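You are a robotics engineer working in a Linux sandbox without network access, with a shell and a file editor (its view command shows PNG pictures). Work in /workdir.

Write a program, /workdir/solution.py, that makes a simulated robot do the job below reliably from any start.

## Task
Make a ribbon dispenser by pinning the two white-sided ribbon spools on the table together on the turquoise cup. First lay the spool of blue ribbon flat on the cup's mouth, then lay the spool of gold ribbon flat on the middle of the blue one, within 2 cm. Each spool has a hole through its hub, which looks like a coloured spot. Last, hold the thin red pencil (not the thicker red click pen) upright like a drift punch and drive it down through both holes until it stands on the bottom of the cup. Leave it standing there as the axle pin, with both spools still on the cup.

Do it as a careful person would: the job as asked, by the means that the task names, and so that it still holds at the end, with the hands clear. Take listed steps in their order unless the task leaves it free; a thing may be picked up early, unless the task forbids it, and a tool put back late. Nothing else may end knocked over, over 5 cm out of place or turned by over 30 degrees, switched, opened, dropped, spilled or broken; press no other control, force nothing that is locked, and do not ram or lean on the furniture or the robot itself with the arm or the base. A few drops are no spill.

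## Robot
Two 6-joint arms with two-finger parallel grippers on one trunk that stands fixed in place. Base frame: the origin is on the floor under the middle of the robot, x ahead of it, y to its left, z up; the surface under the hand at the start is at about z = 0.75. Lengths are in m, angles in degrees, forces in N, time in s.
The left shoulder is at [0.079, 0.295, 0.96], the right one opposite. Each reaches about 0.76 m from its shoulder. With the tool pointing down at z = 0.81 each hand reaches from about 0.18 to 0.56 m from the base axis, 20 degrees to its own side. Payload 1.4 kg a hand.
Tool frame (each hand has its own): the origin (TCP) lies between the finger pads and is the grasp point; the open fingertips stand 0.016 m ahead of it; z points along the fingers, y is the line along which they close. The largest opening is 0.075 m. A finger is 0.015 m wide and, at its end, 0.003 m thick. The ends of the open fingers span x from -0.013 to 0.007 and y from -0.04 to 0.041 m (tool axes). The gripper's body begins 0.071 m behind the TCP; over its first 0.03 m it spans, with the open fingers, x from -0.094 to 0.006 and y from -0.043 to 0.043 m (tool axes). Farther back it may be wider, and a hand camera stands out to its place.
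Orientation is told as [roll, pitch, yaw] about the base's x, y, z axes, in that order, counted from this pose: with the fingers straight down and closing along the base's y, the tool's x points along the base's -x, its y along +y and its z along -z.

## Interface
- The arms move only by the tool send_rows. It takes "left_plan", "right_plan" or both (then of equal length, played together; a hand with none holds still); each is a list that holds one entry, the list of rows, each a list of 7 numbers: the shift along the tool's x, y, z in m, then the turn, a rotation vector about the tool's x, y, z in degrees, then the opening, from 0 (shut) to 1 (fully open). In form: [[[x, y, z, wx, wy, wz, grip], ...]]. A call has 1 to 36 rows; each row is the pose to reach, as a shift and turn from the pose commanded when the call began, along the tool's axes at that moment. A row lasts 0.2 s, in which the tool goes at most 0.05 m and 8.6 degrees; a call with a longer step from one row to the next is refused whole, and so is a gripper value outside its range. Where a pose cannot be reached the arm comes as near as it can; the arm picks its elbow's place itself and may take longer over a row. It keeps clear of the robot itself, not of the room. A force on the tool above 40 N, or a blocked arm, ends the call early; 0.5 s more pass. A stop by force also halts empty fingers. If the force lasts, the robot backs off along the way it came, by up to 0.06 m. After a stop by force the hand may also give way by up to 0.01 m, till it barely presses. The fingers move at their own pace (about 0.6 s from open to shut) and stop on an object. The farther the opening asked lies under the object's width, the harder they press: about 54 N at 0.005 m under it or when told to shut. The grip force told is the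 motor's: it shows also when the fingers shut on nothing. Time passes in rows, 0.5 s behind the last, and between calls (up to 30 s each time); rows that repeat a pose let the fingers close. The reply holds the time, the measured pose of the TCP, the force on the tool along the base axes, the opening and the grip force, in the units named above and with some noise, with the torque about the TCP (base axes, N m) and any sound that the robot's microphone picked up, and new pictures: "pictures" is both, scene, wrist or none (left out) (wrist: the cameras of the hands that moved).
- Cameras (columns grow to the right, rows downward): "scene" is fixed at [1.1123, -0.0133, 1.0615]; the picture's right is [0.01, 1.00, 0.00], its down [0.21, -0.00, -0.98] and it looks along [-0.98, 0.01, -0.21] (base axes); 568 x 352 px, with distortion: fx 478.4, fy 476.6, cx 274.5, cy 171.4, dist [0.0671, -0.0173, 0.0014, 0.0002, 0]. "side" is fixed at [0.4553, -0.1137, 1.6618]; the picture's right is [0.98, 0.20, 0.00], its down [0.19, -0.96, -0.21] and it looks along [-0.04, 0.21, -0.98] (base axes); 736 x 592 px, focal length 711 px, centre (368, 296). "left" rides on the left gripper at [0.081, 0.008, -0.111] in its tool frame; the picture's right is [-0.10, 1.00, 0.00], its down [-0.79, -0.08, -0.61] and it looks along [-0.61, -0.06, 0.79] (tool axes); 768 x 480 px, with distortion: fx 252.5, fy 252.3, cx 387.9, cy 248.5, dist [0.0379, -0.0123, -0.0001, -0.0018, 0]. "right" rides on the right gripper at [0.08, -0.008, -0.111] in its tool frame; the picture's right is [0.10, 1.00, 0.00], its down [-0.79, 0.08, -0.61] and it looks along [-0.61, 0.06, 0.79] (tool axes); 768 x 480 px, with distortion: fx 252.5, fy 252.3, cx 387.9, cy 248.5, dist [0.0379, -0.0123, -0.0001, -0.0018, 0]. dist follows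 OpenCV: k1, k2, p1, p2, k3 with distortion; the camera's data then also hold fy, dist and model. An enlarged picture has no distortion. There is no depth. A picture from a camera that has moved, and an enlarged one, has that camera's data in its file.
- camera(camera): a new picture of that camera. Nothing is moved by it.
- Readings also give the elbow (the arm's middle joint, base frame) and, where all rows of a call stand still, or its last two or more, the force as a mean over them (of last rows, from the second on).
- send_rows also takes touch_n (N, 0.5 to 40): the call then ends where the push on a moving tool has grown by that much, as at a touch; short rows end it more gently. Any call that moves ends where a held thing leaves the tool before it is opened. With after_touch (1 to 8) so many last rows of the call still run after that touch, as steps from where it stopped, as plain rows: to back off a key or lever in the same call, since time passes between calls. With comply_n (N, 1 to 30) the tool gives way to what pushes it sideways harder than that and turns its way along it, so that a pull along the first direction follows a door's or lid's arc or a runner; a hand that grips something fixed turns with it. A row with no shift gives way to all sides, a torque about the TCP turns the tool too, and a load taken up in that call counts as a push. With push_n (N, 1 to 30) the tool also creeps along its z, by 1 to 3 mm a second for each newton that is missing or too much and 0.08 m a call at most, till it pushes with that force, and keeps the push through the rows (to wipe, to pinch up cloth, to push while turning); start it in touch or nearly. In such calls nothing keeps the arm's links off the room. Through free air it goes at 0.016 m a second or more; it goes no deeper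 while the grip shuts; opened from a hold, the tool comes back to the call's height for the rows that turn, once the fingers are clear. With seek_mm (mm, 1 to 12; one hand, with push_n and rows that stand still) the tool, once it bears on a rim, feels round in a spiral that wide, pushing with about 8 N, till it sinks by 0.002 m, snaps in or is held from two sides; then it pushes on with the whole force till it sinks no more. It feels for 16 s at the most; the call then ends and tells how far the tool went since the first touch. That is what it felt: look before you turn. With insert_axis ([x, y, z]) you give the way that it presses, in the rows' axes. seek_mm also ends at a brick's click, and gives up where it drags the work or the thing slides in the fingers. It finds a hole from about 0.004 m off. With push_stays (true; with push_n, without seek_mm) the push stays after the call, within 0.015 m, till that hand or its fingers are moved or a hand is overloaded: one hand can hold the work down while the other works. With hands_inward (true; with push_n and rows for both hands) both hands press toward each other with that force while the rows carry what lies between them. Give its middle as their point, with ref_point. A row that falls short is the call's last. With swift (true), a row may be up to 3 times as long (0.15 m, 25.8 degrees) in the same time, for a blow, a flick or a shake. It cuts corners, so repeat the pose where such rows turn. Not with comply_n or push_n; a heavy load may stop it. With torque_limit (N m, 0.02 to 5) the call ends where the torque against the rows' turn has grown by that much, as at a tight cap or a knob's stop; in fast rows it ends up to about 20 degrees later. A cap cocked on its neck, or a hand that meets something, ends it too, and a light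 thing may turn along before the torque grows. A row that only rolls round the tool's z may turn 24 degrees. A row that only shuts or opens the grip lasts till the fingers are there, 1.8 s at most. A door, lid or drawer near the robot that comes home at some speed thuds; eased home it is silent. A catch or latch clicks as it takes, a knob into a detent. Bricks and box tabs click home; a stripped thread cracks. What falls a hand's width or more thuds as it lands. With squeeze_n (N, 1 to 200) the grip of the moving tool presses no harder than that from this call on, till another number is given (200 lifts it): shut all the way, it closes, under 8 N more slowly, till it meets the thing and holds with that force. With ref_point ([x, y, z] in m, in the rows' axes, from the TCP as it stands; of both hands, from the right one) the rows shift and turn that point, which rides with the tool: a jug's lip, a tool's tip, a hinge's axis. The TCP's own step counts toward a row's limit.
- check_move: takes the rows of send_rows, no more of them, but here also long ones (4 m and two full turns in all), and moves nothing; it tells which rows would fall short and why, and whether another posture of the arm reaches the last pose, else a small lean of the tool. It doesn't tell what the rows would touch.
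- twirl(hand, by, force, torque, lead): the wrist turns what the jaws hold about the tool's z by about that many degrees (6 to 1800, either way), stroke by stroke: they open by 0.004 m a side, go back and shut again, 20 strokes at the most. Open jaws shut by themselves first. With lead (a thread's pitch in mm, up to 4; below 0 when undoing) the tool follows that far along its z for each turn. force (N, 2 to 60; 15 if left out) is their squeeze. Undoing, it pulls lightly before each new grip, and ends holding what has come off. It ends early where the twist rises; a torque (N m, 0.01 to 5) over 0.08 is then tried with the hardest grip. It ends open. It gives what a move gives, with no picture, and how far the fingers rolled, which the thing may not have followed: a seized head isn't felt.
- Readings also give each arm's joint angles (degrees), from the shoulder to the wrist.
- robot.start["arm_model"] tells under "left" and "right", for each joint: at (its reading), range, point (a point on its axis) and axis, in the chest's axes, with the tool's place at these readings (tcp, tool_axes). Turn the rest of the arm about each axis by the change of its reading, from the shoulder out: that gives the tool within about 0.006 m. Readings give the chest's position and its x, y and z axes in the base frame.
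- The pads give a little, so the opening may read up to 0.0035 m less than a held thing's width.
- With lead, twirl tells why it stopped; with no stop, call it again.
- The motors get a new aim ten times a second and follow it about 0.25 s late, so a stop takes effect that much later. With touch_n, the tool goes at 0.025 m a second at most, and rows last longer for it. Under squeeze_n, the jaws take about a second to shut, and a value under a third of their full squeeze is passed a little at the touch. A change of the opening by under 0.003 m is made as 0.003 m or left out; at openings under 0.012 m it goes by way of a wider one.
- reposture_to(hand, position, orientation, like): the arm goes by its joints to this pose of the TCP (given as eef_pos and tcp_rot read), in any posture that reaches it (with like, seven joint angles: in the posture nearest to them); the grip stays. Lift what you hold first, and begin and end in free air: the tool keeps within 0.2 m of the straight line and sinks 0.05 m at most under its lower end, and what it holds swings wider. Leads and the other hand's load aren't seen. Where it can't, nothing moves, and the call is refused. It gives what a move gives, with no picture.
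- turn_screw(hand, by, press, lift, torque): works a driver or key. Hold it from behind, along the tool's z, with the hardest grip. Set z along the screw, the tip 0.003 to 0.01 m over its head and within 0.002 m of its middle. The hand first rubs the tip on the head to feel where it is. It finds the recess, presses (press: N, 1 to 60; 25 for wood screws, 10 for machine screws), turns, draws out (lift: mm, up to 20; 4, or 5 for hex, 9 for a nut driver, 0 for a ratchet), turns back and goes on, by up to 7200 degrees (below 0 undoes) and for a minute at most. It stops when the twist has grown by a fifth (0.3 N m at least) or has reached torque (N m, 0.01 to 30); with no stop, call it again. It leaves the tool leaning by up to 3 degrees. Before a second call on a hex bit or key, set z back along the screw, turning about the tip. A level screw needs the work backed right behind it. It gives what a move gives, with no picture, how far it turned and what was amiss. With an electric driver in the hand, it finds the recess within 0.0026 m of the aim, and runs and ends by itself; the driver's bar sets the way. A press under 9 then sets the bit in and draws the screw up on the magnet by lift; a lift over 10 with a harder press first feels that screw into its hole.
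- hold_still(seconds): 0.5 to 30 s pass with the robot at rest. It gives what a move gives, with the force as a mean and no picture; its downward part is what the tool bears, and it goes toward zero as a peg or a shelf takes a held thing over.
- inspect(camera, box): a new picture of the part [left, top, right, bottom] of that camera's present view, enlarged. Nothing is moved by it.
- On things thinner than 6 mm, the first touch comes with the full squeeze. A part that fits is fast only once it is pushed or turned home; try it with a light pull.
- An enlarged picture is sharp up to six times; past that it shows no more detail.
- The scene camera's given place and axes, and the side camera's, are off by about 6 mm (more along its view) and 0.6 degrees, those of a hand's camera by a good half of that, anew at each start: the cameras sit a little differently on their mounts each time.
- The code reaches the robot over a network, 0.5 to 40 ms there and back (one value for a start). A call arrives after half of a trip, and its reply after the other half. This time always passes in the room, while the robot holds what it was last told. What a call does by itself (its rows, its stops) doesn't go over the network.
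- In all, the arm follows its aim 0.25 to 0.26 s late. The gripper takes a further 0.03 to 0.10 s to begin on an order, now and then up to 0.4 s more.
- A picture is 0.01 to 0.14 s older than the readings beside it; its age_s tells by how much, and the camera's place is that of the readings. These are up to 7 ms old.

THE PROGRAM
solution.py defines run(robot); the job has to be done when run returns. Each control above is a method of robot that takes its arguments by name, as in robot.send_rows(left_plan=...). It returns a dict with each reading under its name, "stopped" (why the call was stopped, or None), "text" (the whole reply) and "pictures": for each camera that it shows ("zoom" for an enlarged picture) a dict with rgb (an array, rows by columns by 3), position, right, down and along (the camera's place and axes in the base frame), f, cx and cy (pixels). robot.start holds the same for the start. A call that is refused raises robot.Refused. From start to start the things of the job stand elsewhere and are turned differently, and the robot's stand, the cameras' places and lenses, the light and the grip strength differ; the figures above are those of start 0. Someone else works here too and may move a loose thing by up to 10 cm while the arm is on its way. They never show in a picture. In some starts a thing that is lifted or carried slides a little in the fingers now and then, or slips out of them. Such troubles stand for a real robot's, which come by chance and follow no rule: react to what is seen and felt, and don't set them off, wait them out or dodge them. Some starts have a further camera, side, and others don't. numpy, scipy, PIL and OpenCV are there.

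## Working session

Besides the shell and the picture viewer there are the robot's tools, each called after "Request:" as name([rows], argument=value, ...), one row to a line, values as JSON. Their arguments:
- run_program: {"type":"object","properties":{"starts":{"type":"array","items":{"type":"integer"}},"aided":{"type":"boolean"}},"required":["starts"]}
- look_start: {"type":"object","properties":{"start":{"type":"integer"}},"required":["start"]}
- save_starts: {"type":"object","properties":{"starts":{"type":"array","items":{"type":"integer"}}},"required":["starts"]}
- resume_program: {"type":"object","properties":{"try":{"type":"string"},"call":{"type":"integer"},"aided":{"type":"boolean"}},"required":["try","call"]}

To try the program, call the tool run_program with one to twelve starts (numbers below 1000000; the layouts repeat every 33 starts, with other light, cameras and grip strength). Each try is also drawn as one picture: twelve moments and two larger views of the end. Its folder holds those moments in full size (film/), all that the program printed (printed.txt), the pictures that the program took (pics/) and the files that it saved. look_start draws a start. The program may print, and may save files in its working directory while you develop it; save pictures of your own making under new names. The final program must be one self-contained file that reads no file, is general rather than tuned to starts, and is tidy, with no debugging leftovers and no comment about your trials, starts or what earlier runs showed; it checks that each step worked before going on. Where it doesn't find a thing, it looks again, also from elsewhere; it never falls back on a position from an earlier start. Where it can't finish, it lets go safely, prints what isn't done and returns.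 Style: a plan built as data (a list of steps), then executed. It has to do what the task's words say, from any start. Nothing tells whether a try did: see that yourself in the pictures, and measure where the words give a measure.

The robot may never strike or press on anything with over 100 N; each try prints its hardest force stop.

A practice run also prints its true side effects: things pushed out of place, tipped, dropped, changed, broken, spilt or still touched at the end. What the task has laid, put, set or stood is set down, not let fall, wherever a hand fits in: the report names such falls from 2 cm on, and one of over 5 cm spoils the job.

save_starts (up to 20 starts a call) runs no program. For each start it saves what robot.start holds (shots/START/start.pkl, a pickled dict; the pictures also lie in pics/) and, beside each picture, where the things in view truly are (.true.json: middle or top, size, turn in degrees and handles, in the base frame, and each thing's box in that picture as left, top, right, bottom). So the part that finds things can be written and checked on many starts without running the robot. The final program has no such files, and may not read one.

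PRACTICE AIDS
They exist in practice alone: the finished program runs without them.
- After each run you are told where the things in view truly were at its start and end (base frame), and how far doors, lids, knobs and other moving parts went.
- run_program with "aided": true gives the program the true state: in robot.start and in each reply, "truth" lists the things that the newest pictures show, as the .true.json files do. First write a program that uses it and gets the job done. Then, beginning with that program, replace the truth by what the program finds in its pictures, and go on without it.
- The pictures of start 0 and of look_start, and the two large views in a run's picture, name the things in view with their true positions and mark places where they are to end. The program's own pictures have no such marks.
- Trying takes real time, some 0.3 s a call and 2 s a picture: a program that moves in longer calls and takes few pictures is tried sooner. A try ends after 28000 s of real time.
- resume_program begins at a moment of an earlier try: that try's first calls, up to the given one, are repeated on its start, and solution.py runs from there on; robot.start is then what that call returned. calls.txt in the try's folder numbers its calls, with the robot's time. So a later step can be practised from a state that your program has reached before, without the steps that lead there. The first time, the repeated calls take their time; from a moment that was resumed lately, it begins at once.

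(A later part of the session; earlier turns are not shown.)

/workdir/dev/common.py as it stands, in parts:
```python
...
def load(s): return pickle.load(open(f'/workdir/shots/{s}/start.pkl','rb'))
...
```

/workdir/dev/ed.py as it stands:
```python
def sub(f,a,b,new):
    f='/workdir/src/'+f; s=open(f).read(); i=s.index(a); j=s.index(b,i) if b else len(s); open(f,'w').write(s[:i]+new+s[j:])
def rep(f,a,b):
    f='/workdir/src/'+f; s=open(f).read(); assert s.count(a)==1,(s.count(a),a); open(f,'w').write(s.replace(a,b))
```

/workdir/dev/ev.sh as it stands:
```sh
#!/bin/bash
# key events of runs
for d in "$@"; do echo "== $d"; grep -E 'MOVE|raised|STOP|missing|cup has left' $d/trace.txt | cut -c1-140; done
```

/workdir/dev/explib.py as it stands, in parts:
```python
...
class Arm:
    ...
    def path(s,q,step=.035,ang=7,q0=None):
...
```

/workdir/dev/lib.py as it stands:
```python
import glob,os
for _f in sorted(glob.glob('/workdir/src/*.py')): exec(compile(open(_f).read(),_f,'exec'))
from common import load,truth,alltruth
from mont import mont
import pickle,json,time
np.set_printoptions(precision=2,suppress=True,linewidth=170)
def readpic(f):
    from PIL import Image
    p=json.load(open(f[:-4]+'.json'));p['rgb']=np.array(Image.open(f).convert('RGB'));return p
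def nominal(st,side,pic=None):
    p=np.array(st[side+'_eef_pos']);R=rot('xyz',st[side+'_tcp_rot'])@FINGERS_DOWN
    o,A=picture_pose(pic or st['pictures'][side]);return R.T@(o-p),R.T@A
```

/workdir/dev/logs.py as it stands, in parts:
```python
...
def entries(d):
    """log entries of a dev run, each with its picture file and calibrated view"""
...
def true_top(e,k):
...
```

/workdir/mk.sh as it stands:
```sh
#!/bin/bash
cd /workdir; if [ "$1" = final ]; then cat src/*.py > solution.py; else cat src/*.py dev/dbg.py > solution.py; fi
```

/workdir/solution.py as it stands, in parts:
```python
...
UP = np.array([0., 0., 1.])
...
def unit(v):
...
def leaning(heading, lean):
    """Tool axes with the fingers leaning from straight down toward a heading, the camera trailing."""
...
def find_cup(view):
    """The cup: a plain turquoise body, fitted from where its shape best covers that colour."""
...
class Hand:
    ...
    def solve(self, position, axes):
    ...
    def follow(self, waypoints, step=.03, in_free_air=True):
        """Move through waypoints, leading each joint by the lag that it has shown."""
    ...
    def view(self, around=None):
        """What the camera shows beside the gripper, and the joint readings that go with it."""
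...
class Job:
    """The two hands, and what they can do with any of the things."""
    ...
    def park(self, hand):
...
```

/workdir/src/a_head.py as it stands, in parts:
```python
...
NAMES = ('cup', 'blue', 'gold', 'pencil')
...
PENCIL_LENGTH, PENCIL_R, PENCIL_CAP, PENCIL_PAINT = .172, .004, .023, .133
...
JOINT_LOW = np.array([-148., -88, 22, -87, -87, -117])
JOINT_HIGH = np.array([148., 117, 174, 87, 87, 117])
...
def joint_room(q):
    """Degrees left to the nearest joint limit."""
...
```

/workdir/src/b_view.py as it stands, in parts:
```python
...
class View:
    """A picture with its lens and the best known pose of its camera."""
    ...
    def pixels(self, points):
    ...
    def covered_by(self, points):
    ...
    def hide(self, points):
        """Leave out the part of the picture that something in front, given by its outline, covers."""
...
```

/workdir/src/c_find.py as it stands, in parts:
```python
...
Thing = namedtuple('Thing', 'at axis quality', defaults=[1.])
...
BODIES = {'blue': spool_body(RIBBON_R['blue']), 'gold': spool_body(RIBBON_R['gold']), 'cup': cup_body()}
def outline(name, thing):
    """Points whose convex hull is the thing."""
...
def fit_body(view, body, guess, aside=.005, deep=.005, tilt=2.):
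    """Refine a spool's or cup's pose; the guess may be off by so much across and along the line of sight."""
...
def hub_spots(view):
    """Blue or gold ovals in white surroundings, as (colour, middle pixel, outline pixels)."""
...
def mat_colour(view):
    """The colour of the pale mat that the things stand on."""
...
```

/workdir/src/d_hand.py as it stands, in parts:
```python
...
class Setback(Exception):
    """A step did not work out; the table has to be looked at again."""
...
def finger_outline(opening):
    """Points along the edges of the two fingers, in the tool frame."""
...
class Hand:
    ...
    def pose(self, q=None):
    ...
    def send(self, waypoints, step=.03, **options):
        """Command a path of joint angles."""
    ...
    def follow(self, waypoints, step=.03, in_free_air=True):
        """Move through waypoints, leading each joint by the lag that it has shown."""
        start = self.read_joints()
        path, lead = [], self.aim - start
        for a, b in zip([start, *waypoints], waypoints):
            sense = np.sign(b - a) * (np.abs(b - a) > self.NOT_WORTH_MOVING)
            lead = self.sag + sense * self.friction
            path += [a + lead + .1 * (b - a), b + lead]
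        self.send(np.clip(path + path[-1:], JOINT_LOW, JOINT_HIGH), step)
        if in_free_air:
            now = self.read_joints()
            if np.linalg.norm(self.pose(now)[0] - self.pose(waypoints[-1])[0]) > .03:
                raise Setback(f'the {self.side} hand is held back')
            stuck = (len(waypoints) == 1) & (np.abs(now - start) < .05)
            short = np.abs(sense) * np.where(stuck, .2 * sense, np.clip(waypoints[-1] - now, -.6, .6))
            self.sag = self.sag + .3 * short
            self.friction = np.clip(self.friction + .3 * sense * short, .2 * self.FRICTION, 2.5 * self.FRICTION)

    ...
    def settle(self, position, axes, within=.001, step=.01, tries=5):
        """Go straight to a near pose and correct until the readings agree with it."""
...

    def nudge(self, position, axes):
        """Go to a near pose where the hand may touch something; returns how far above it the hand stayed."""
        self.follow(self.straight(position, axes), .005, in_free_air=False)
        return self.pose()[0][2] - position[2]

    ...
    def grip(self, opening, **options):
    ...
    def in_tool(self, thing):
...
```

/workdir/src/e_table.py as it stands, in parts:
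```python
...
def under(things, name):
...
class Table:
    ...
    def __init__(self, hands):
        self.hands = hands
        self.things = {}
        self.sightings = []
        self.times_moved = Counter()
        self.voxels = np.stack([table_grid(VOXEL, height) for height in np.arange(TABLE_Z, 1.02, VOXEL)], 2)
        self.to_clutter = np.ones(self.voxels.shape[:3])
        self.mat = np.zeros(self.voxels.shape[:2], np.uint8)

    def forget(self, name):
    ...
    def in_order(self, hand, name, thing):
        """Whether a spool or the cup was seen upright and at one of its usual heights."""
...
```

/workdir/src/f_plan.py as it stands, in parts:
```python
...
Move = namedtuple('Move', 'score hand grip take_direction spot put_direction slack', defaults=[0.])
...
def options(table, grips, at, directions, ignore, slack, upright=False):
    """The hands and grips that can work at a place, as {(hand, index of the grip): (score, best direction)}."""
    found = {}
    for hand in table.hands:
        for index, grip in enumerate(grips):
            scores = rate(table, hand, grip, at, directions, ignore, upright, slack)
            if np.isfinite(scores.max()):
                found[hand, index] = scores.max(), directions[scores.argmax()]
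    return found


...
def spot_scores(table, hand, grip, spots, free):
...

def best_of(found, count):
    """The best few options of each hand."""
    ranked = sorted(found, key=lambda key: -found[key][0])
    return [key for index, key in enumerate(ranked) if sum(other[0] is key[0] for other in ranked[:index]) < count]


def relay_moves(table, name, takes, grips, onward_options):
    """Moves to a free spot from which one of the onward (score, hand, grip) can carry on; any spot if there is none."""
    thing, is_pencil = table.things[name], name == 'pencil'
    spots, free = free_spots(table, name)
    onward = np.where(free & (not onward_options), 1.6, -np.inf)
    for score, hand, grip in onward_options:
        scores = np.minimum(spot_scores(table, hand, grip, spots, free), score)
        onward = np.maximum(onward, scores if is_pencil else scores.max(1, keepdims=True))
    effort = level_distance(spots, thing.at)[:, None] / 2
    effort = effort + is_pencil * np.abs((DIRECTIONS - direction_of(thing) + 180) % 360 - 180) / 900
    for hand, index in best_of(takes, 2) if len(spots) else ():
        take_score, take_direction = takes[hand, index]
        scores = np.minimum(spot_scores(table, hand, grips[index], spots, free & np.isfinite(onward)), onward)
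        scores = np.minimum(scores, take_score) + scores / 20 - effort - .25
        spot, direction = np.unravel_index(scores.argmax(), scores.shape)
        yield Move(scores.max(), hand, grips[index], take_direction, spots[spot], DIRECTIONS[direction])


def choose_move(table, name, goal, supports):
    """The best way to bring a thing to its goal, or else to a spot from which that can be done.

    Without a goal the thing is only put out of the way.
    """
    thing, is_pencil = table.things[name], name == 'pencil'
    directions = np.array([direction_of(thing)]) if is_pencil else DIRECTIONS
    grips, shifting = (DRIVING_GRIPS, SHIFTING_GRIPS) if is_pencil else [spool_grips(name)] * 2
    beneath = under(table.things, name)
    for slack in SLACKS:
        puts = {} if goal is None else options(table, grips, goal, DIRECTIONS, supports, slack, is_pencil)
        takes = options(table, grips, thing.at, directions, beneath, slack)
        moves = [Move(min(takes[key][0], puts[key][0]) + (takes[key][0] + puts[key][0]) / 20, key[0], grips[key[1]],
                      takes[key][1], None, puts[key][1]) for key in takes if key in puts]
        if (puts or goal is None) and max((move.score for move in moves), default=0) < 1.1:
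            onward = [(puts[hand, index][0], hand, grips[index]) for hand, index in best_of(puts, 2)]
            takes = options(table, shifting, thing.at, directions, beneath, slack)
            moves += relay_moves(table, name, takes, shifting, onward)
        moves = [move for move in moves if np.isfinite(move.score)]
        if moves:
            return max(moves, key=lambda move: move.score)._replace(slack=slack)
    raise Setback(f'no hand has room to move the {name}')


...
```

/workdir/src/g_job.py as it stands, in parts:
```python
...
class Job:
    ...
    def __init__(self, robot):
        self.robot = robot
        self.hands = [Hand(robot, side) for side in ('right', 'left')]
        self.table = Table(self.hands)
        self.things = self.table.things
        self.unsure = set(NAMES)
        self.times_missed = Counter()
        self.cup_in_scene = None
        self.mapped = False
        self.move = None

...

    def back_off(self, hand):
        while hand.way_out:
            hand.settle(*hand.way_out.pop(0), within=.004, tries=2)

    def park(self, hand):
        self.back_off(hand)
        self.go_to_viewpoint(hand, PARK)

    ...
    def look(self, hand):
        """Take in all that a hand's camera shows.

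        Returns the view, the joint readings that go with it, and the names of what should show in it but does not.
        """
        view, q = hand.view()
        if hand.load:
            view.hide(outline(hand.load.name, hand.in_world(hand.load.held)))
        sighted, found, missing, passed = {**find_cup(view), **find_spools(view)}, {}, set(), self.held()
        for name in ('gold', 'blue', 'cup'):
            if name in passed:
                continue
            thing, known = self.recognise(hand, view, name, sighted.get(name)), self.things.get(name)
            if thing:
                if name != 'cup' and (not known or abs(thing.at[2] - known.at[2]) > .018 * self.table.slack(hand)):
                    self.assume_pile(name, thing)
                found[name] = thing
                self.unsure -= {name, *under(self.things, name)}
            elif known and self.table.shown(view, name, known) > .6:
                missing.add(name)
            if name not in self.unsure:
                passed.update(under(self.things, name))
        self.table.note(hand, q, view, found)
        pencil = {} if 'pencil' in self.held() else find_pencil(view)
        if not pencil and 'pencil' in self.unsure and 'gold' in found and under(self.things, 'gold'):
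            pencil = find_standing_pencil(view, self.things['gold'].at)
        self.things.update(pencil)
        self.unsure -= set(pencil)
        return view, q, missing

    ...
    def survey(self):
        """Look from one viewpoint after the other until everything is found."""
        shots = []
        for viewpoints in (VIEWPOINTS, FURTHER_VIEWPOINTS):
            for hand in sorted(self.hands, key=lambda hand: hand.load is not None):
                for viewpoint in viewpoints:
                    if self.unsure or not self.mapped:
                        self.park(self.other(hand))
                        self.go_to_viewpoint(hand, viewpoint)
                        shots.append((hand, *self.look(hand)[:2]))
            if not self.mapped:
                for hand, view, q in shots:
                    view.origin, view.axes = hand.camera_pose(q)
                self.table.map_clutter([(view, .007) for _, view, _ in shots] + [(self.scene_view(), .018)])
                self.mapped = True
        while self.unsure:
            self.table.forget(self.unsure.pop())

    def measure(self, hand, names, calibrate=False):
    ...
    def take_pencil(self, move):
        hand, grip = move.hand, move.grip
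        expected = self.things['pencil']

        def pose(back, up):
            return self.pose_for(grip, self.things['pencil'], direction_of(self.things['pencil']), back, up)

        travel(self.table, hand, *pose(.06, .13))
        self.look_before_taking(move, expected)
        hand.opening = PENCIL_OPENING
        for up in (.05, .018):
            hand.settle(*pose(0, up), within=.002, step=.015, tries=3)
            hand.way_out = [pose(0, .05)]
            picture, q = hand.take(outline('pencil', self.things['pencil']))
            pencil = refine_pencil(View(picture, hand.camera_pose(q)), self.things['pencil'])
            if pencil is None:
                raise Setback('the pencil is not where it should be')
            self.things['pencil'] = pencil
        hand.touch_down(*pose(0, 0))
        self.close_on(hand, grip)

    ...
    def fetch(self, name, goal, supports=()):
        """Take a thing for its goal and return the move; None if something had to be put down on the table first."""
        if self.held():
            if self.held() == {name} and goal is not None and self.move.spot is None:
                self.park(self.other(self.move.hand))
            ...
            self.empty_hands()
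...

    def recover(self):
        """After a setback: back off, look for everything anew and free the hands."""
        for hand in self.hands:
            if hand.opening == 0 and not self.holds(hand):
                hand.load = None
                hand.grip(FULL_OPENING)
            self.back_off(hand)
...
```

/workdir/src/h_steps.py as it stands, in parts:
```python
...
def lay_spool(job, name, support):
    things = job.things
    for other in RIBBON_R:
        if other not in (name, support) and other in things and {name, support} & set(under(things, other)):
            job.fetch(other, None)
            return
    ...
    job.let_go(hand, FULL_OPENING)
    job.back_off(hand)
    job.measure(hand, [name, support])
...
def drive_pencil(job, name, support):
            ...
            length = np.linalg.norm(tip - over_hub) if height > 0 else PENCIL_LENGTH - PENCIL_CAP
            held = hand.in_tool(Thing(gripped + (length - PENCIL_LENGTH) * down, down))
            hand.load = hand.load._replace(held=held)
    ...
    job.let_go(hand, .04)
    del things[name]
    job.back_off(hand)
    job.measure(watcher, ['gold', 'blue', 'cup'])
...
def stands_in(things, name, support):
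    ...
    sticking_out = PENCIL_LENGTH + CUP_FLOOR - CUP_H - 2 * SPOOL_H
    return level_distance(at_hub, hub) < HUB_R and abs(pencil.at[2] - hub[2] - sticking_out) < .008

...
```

View /workdir/view/a.png

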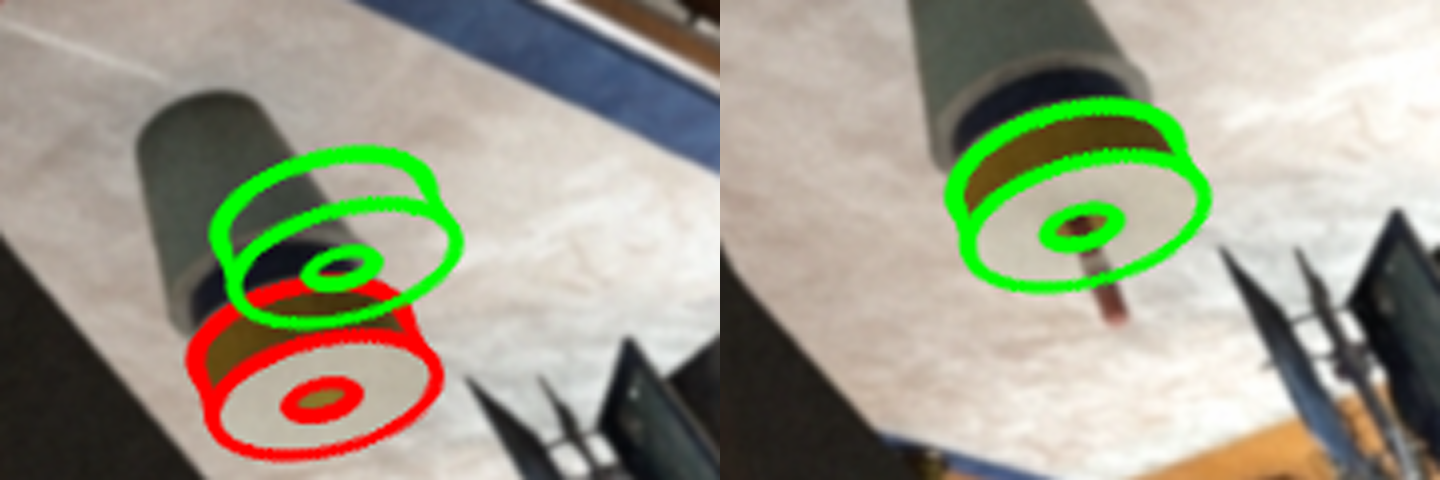

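```bash
cd /workdir; cat > /tmp/a.py <<'E'
exec(open('/workdir/dev/logs.py').read())
for i,e in enumerate(entries('runs/016_start8')):
    if e['call'] in (2,108,198,201,204):
        p=json.load(open(e['file'][:-4]+'.json')); print(e['call'],e['q'],p.get('age_s'),e['offset'],e['file'])
        v=View(readpic(e['file']),e['cam']); print(v.pixels(np.array([.423,-.024,.889])), [ (n,m) for n,m,_ in hub_spots(v)])
E
python3 /tmp/a.py; sed -n '105,110p' runs/016_start8/calls.txt | cut -c1-250
```

```text
108 [ 4.54  3.02 94.28 73.79  2.52 16.12] 0.051 [ 1.48 -0.44 -0.42 -3.7   1.63 -0.45] runs/016_start8/pics/128_right.png
[525.78 259.26] [('gold', array([516.07, 298.6 ])), ('blue', array([651.26, 328.15])), ('gold', array([ 65.21, 105.69]))]
198 [ 4.16  3.42 91.91 73.95  2.66 16.26] 0.054 [ 1.34 -0.29 -0.47 -3.78  1.69 -0.44] runs/016_start8/pics/227_right.png
[532.7  246.88] [('blue', array([664.44, 285.69]))]
201 [ 4.78  3.01 93.11 74.1   2.32 15.83] 0.042 [ 1.22 -0.4  -0.59 -3.56  1.75 -0.24] runs/016_start8/pics/230_right.png
[527.55 253.12] [('blue', array([662.5 , 291.38])), ('gold', array([78.34, 28.58])), ('gold', array([245.77, 258.55]))]
204 [ 4.2   3.   93.33 73.96  2.61 16.56] 0.046 [ 1.27 -0.32 -0.75 -3.5   1.7  -0.34] runs/016_start8/pics/233_right.png
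[528.76 253.75] [('blue', array([661.9 , 291.03])), ('gold', array([78.72, 28.3 ])), ('gold', array([245.54, 258.72]))]
105 150.4 s inspect
106 151.6 s send_rows
107 155.1 s send_rows
108 155.2 s camera
109 158.5 s send_rows
110 158.5 s camera
```

```bash
cd /workdir; cat > dev/e7.py <<'E'

def run(robot):
    np.set_printoptions(precision=1,suppress=True,linewidth=170)
    job=Job(robot); h=job.hands[0]; job.park(job.hands[1])
    T={x['name']:x for x in robot.start['truth']}
    cup=np.array(T['brush water cup']['centre'])+.0425*UP
    view_q=h.solve(np.array([.36,-.27,1.02]),leaning(22,15))
    for name,q,step in (('low fast',[15,62,33,83,-1.7,-16.7],.03),('park',h.solve(np.array([.33,-.36,1.02]),leaning(0,20)),.03),('low slow',[15,62,33,83,-1.7,-16.7],.012),
                   ('level',h.solve(np.array([.4,-.2,1.02]),leaning(40,70)),.03),('back',h.solve(np.array([.33,-.25,.95]),leaning(20,5)),.03)):
        h.follow([np.array(q,float)],.03); h.follow([view_q],step); out=[]
        for wait in (0,.2,.3,.5,1.5):
            import time; time.sleep(wait)
            v,qq=h.view(); c=find_cup(v).get('cup')
            out.append(f"{np.degrees((unit(c.at-v.origin)-unit(cup-v.origin))@v.axes)[:2] if c else None} q{qq[1:4]}")
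        print(name,*out,sep='\n   ')
E
cat src/*.py dev/e7.py > solution.py
```

```text
(no output)
```

Request:
run_program(starts=[8], aided=true)

```text
start 8: the program ran to its end; ended at 45 s after 36 calls; force stops 0; side effects: none; picture: runs/017_start8/film.png
truly, at the start (base frame, m): blue ribbon spool middle [0.369, 0.059, 0.768], turned -19.0 degrees; brush water cup middle [0.415, -0.038, 0.799], turned -90.0 degrees; gold ribbon spool middle [0.607, 0.028, 0.768], turned 91.0 degrees; pencil middle [0.501, -0.12, 0.76], turned -90.0 degrees; water cup top [0.415, -0.038, 0.76], turned -90.0 degrees; purple tasselled tag middle [0.46, 0.305, 0.832], turned -90.0 degrees; lilac vellum scrap middle [0.386, 0.293, 0.756], its own corners [[0.365, 0.313, 0.756], [0.379, 0.284, 0.756], [0.405, 0.267, 0.756], [0.394, 0.307, 0.756]], 100% lying open; pocket album page middle [0.461, 0.3, 0.807], turned to 0.0 degrees (shut 0.0, open 120.0); teal album cover middle [0.43, 0.342, 0.818], turned to -0.0 degrees (shut 0.0, open 150.0); winter mini album middle [0.466, 0.333, 0.821], turned -90.0 degrees; blue album back cover middle [0.507, 0.268, 0.814], turned to 0.0 degrees (shut 0.0, open 120.0); pale blue album page middle [0.494, 0.297, 0.813], turned to 0.0 degrees (shut 0.0, open 120.0); thick yarn strands middle [0.511, 0.345, 0.848], turned to -0.0 degrees (shut 0.0, open 170.0); silver yarn wrap middle [0.53, 0.339, 0.86], turned to 0.0 degrees (shut 0.0, open 170.0); round album tag middle [0.456, 0.379, 0.802], turned to 0.0 degrees (shut 0.0, open 150.0); long yarn tassel middle [0.531, 0.333, 0.83], turned to -0.0 degrees (shut 0.0, open 190.0)
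truly, at the end (base frame, m): blue ribbon spool middle [0.369, 0.059, 0.768], turned -19.0 degrees; brush water cup middle [0.415, -0.038, 0.799], turned -90.0 degrees; gold ribbon spool middle [0.607, 0.028, 0.768], turned 91.0 degrees; pencil middle [0.501, -0.12, 0.76], turned -90.0 degrees; water cup top [0.415, -0.038, 0.76], turned -90.0 degrees; teal album cover middle [0.43, 0.342, 0.818], turned to -0.0 degrees (shut 0.0, open 150.0); purple tasselled tag middle [0.46, 0.305, 0.832], turned -90.0 degrees; winter mini album middle [0.466, 0.333, 0.821], turned -90.0 degrees; thick yarn strands middle [0.511, 0.345, 0.848], turned to -0.0 degrees (shut 0.0, open 170.0); round album tag middle [0.456, 0.379, 0.802], turned to 0.0 degrees (shut 0.0, open 150.0); pocket album page middle [0.461, 0.3, 0.807], turned to 0.0 degrees (shut 0.0, open 120.0); silver yarn wrap middle [0.53, 0.339, 0.86], turned to 0.0 degrees (shut 0.0, open 170.0); upper yarn knot middle [0.54, 0.356, 0.86], turned to 0.0 degrees (shut 0.0, open 190.0); pale blue album page middle [0.494, 0.297, 0.813], turned to 0.0 degrees (shut 0.0, open 120.0); lilac vellum scrap middle [0.386, 0.293, 0.756], its own corners [[0.365, 0.313, 0.756], [0.379, 0.284, 0.756], [0.405, 0.267, 0.756], [0.394, 0.307, 0.756]], 100% lying open; long yarn tassel middle [0.531, 0.333, 0.83], turned to -0.0 degrees (shut 0.0, open 190.0)
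truly, parts that move: pocket album page turns from 0 (shut) to 120 (open) degrees: 0 at the start, 0 to 0 on the way, 0 at the end; teal album cover turns from 0 (shut) to 150 (open) degrees: -0 at the start, -0 to -0 on the way, -0 at the end; blue album back cover turns from 0 (shut) to 120 (open) degrees: 0 at the start, 0 to 0 on the way, 0 at the end; pale blue album page turns from 0 (shut) to 120 (open) degrees: 0 at the start, 0 to 0 on the way, 0 at the end; thick yarn strands turns from 0 (shut) to 170 (open) degrees: -0 at the start, -0 to -0 on the way, -0 at the end; silver yarn wrap turns from 0 (shut) to 170 (open) degrees: 0 at the start, 0 to 0 on the way, 0 at the end; round album tag turns from 0 (shut) to 150 (open) degrees: 0 at the start, 0 to 0 on the way, 0 at the end; long yarn tassel turns from 0 (shut) to 190 (open) degrees: -0 at the start, -0 to -0 on the way, -0 at the end
low fast
   [-0.8 -1.5] q[ 2.7 93.9 70.6]
   [-0.3 -3.7] q[ 2.7 93.4 70.6]
   [-0.3 -3.8] q[ 2.7 93.4 70.6]
   None q[ 2.7 93.4 70.6]
   None q[ 2.7 93.3 70.6]
park
   None q[ 3.1 91.3 71.4]
   [-0.1 -3.9] q[ 3.1 91.3 71.4]
   [-0.1 -3.9] q[ 3.1 91.3 71.4]
   [-0.1 -4. ] q[ 3.1 91.3 71.4]
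   [-0.  -3.7] q[ 3.1 91.3 71.4]
low slow
   None q[ 2.8 92.  70.5]
   [-0.3 -3.8] q[ 2.8 92.  70.5]
   [-0.2 -3.7] q[ 2.8 92.  70.5]
   [-0.3 -3.8] q[ 2.8 92.  70.5]
   [-0.3 -3.9] q[ 2.8 92.1 70.5]
level
   [-0.1 -4. ] q[ 2.9 92.2 70.8]
   [-0.1 -3.9] q[ 2.9 92.2 70.8]
   None q[ 2.9 92.2 70.8]
   [-0.1 -3.9] q[ 2.9 92.2 70.8]
   [-0.1 -3.9] q[ 2.9 92.2 70.8]
back
   None q[ 3.2 91.3 71.2]
   [-0.2 -3.8] q[ 3.2 91.3 71.2]
   [-0.2 -3.8] q[ 3.2 91.3 71.3]
   [-0.2 -3.8] q[ 3.2 91.3 71.2]
   [-0.2 -3.7] q[ 3.2 91.3 71.3]
```

```bash
cd /workdir; cat > dev/t19.py <<'E'
# why the cup finder misses
import sys; __argv=sys.argv; sys.argv=sys.argv[:1]
exec(open('/workdir/dev/t17.py').read()); exec(open('/workdir/dev/logs.py').read())
for d in sorted(glob.glob(__argv[1])):
    out=[]
    for i,e in enumerate(entries(d)):
        if i>=6: break
        v=View(readpic(e['file']),e['cam']); p,A=e['pose']
        for part in [*finger_outline(e['gap']),np.array([(x, y, -.066) for x in (-.4, .006) for y in (-.07, .07)])]: v.hide(p+part@A.T)
        c=find_cup(v).get('cup'); t=true_top(e,'cup')
        f=c if c else fit_body(v,BODIES['cup'],Thing(t,UP),.012,.012,2.5)
        red, green, blue = np.moveaxis(np.log((v.rgb + 4) / mat_colour(v)), -1, 0)
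        inside = cv2.erode(v.covered_by(outline('cup', f)) & v.usable, np.ones((5, 5), np.uint8)) > 0
        pattern = np.abs(green - cv2.blur(green, (7, 7)))
        if inside.any(): out.append(f"{'+' if c else '-'}{f.quality*100:.0f}/{np.quantile(pattern[inside],.7)*1e3:.0f}/{np.median((green-red)[inside])*100:.0f}/{np.median((blue-green)[inside])*100:.0f}"+('!' if np.linalg.norm(f.at-t)>.05 else ''))
    print(os.path.basename(d),*out)
E
python3 dev/t19.py 'runs/01[46]_start*'
```

```text
014_start0 +88/22/13/-5 +80/21/28/3 +83/18/14/-6 +81/22/26/6 +76/21/35/7 +75/14/32/9
014_start2 +83/29/12/-6 +79/20/27/1 +79/13/19/-1 +85/25/24/2 +78/25/34/6 +80/15/31/8
014_start3 -83/26/13/-3 +80/17/31/5 +82/13/27/1 +80/31/21/1 +73/23/36/9 +77/16/32/10
014_start4 +87/26/16/-3 +76/15/30/4 +80/12/16/-4 +87/20/26/6 +79/20/35/7 +79/12/32/9
014_start5 +82/30/11/-8 +75/18/27/1 +78/14/16/-3 +82/20/25/3 +77/24/37/8 +81/13/33/11
014_start6 +81/29/22/2 +60/20/31/5 -72/15/27/1 +85/22/23/2 +77/22/33/7 +82/10/30/7
016_start11 +82/39/16/-3 +82/23/22/3 +80/23/16/-1 +74/24/26/6 +85/29/24/5
016_start2 +82/26/12/-6 +78/20/27/1 +79/13/18/-1 +84/24/24/3 +78/26/34/6 +79/15/31/8
016_start6 +81/29/22/2 -54/20/32/5 -71/15/27/2 +84/22/23/2 +76/21/33/7 +82/10/30/7
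016_start7 +85/24/13/-5 +82/22/31/4 +85/16/22/0 +85/18/25/4 +78/24/36/8 +78/12/32/9
016_start8 -83/35/15/-3 +77/30/29/2 +79/23/25/-1 +80/21/25/3 +75/25/32/7 +72/11/29/8
016_start9 +82/30/12/-5 +78/27/26/1 +79/21/15/-4 +77/24/29/5 +60/32/38/7 +74/18/37/8
```

```bash
cd /workdir; cat > /tmp/p1.py <<'E'
exec(open('/workdir/dev/ed.py').read())
rep('d_hand.py','''        self.send(np.clip(path + path[-1:], JOINT_LOW, JOINT_HIGH), step)
''','''        rest = path[-1:] * (3 if step > .015 else 1)
        self.send(np.clip(path + rest, JOINT_LOW, JOINT_HIGH), step)
''')
rep('d_hand.py','''    def nudge(self''','''    def back_off(self):
        """Follow the way out of the last close work, as far as the joints allow."""
        while self.way_out:
            position, axes = self.way_out.pop(0)
            places = np.linspace(self.pose()[0], position, 9)[1:]
            reachable = np.logical_and.accumulate(joint_room(self.solve(places, np.tile(axes, (8, 1, 1)))) > .5)
            if reachable.any():
                self.settle(places[reachable][-1], axes, within=.004, tries=2)

    def nudge(self''')
sub('g_job.py','    def back_off(','    def park(','')
for f in ('g_job.py','h_steps.py'):
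    s=open('/workdir/src/'+f).read().replace('self.back_off(hand)','hand.back_off()').replace('job.back_off(hand)','hand.back_off()'); open('/workdir/src/'+f,'w').write(s)
rep('g_job.py','''            if pencil is None:
                raise Setback('the pencil is not where it should be')
            self.things['pencil'] = pencil
''','''            if pencil is None and up > .02:
                raise Setback('the pencil is not where it should be')
            self.things['pencil'] = pencil or self.things['pencil']
''')
rep('f_plan.py','''        scores = np.minimum(spot_scores(table, hand, grip, spots, free), score)
''','''        scores = weakest(spot_scores(table, hand, grip, spots, free), score)
''')
rep('f_plan.py','''        scores = np.minimum(spot_scores(table, hand, grips[index], spots, free & np.isfinite(onward)), onward)
        scores = np.minimum(scores, take_score) + scores / 20 - effort - .25
''','''        put_scores = spot_scores(table, hand, grips[index], spots, free & np.isfinite(onward))
        scores = weakest(take_score, put_scores, onward) - effort - .25
''')
rep('f_plan.py','''        moves = [Move(min(takes[key][0], puts[key][0]) + (takes[key][0] + puts[key][0]) / 20, key[0], grips[key[1]],
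                      takes[key][1], None, puts[key][1]) for key in takes if key in puts]
        if (puts or goal is None) and max((move.score for move in moves), default=0) < 1.1:''','''        moves = [Move(weakest(takes[key][0], puts[key][0]), key[0], grips[key[1]], takes[key][1], None, puts[key][1])
                 for key in takes if key in puts]
        if (puts or goal is None) and max((move.score for move in moves), default=0) < 1:''')
rep('f_plan.py','def best_of(','''def weakest(*scores):
    """The score of a chain of tasks: mostly that of its weakest."""
    scores = np.array(np.broadcast_arrays(*scores))
    return .6 * scores.min(0) + .4 * scores.mean(0)


def best_of(''')
rep('f_plan.py','''                found[hand, index] = scores.max(), directions[scores.argmax()]''','''                distrust = .3 * table.failed_grips[hand, grip.name, grip.lean, grip.turn]
                found[hand, index] = scores.max() - distrust, directions[scores.argmax()]''')
rep('e_table.py','''        self.times_moved = Counter()
''','''        self.times_moved, self.failed_grips = Counter(), Counter()
''')
rep('g_job.py','''        """After a setback: back off, look for everything anew and free the hands."""
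''','''        """After a setback: back off, look for everything anew and free the hands."""
        if self.move:
            self.table.failed_grips[self.move.hand, self.move.grip.name, self.move.grip.lean, self.move.grip.turn] += 1
            self.move = None
''')
rep('g_job.py',"if self.held() == {name} and goal is not None and self.move.spot is None:","if self.held() == {name} and goal is not None and self.move and self.move.spot is None:")
rep('g_job.py','''                found[name] = thing
                self.unsure -= {name, *under(self.things, name)}
''','''                found[name] = thing
                self.glimpsed |= {name, *under(self.things, name)}
                if self.table.in_order(hand, name, thing):
                    self.unsure -= {name, *under(self.things, name)}
''')
rep('g_job.py','''            if name not in self.unsure:
                passed''','''            if thing or name not in self.unsure:
                passed''')
rep('g_job.py','''        self.unsure = set(NAMES)
        self.times''','''        self.unsure, self.glimpsed = set(NAMES), set()
        self.times''')
rep('g_job.py','''        shots = []
        for viewpoints''','''        shots, self.glimpsed = [], set()
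        for viewpoints''')
rep('g_job.py','''        while self.unsure:
            self.table.forget(self.unsure.pop())
''','''        for name in self.unsure - self.glimpsed:
            self.table.forget(name)
        self.unsure = set()
''')
rep('h_steps.py','''    del things[name]
''','')
rep('h_steps.py','- sticking_out) < .008','- sticking_out) < .015')
rep('h_steps.py','''    things = job.things
    move = job.fetch(name, np.r_''','''    things = job.things
    if name in things and things[name].axis[2] < -.5:
        raise Setback('the pencil stands up, but not on the bottom of the cup')
    move = job.fetch(name, np.r_''')
rep('h_steps.py','''            held = hand.in_tool(Thing(gripped''','''            if length < PENCIL_LENGTH - PENCIL_CAP - .011:
                raise Setback('the pencil is held too far from its end to reach the bottom')
            held = hand.in_tool(Thing(gripped''')
E
python3 /tmp/p1.py && ./mk.sh && python3 dev/t9.py 6 8 11 13 14 | cut -c1-100; awk 'length>120' src/*.py
```

```text
6 {'blue': [345, 90], 'gold': [554, 124], 'cup': [413, -54], 'pencil': [501, -34]}
    blue 1.68 right lean 32 turn 0 take 60 spot None put 30.0 0.1s
    gold 1.67 left lean 32 turn 0 take 10 spot None put -50.0 0.1s
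    pencil 0.86 right lean 30 turn 0 take 90 spot [0.47 0.12] put 30.0 0.4s
8 {'blue': [369, 59], 'gold': [607, 28], 'cup': [415, -38], 'pencil': [501, -34]}
    blue 1.68 left lean 32 turn 0 take -80 spot None put -40.0 0.2s
    gold 1.59 left lean 32 turn 0 take -30 spot None put -40.0 0.1s
    pencil 0.91 right lean 15 turn 0 take 90 spot [0.47 0.12] put 30.0 0.8s
11 {'blue': [430, 32], 'gold': [660, 17], 'cup': [630, -110], 'pencil': [551, -84]}
    blue 1.54 right lean 38 turn 0 take 70 spot None put 20.0 0.1s
    gold 0.98 left lean 44 turn 0 take -30 spot [0.59 0.03] put -30.0 1.5s
    gold 1.52 right lean 38 turn 0 take 30 spot None put 20.0 0.1s
    pencil -0.05 right lean 45 turn 0 take 90 spot [ 0.44 -0.06] put 90.0 0.7s
13 {'blue': [467, 118], 'gold': [616, 103], 'cup': [585, -99], 'pencil': [501, -34]}
    blue 1.66 right lean 32 turn 0 take 50 spot None put 20.0 0.2s
    gold 1.36 left lean 32 turn 0 take -20 spot [0.53 0.06] put -30.0 2.5s
    gold 1.65 right lean 32 turn 0 take 40 spot None put 20.0 0.1s
    pencil 0.59 right lean 45 turn 0 take 90 spot [ 0.41 -0.  ] put 90.0 0.9s
14 {'blue': [397, 153], 'gold': [620, 175], 'cup': [550, 0], 'pencil': [551, -34]}
    blue 1.66 right lean 32 turn 0 take 50 spot None put 30.0 0.2s
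    gold 1.12 left lean 38 turn 0 take 40 spot None put -30.0 0.1s
    pencil 0.67 right lean 30 turn 0 take 90 spot [ 0.41 -0.  ] put 90.0 0.7s
```

```bash
cd /workdir; cat > /tmp/p1.py <<'E'
exec(open('/workdir/dev/ed.py').read())
rep('f_plan.py','scores = weakest(take_score, put_scores, onward) - effort - .25','scores = np.minimum(weakest(take_score, put_scores, onward), onward) - effort - .25')
E
python3 /tmp/p1.py && ./mk.sh
```

```text
(no output)
```

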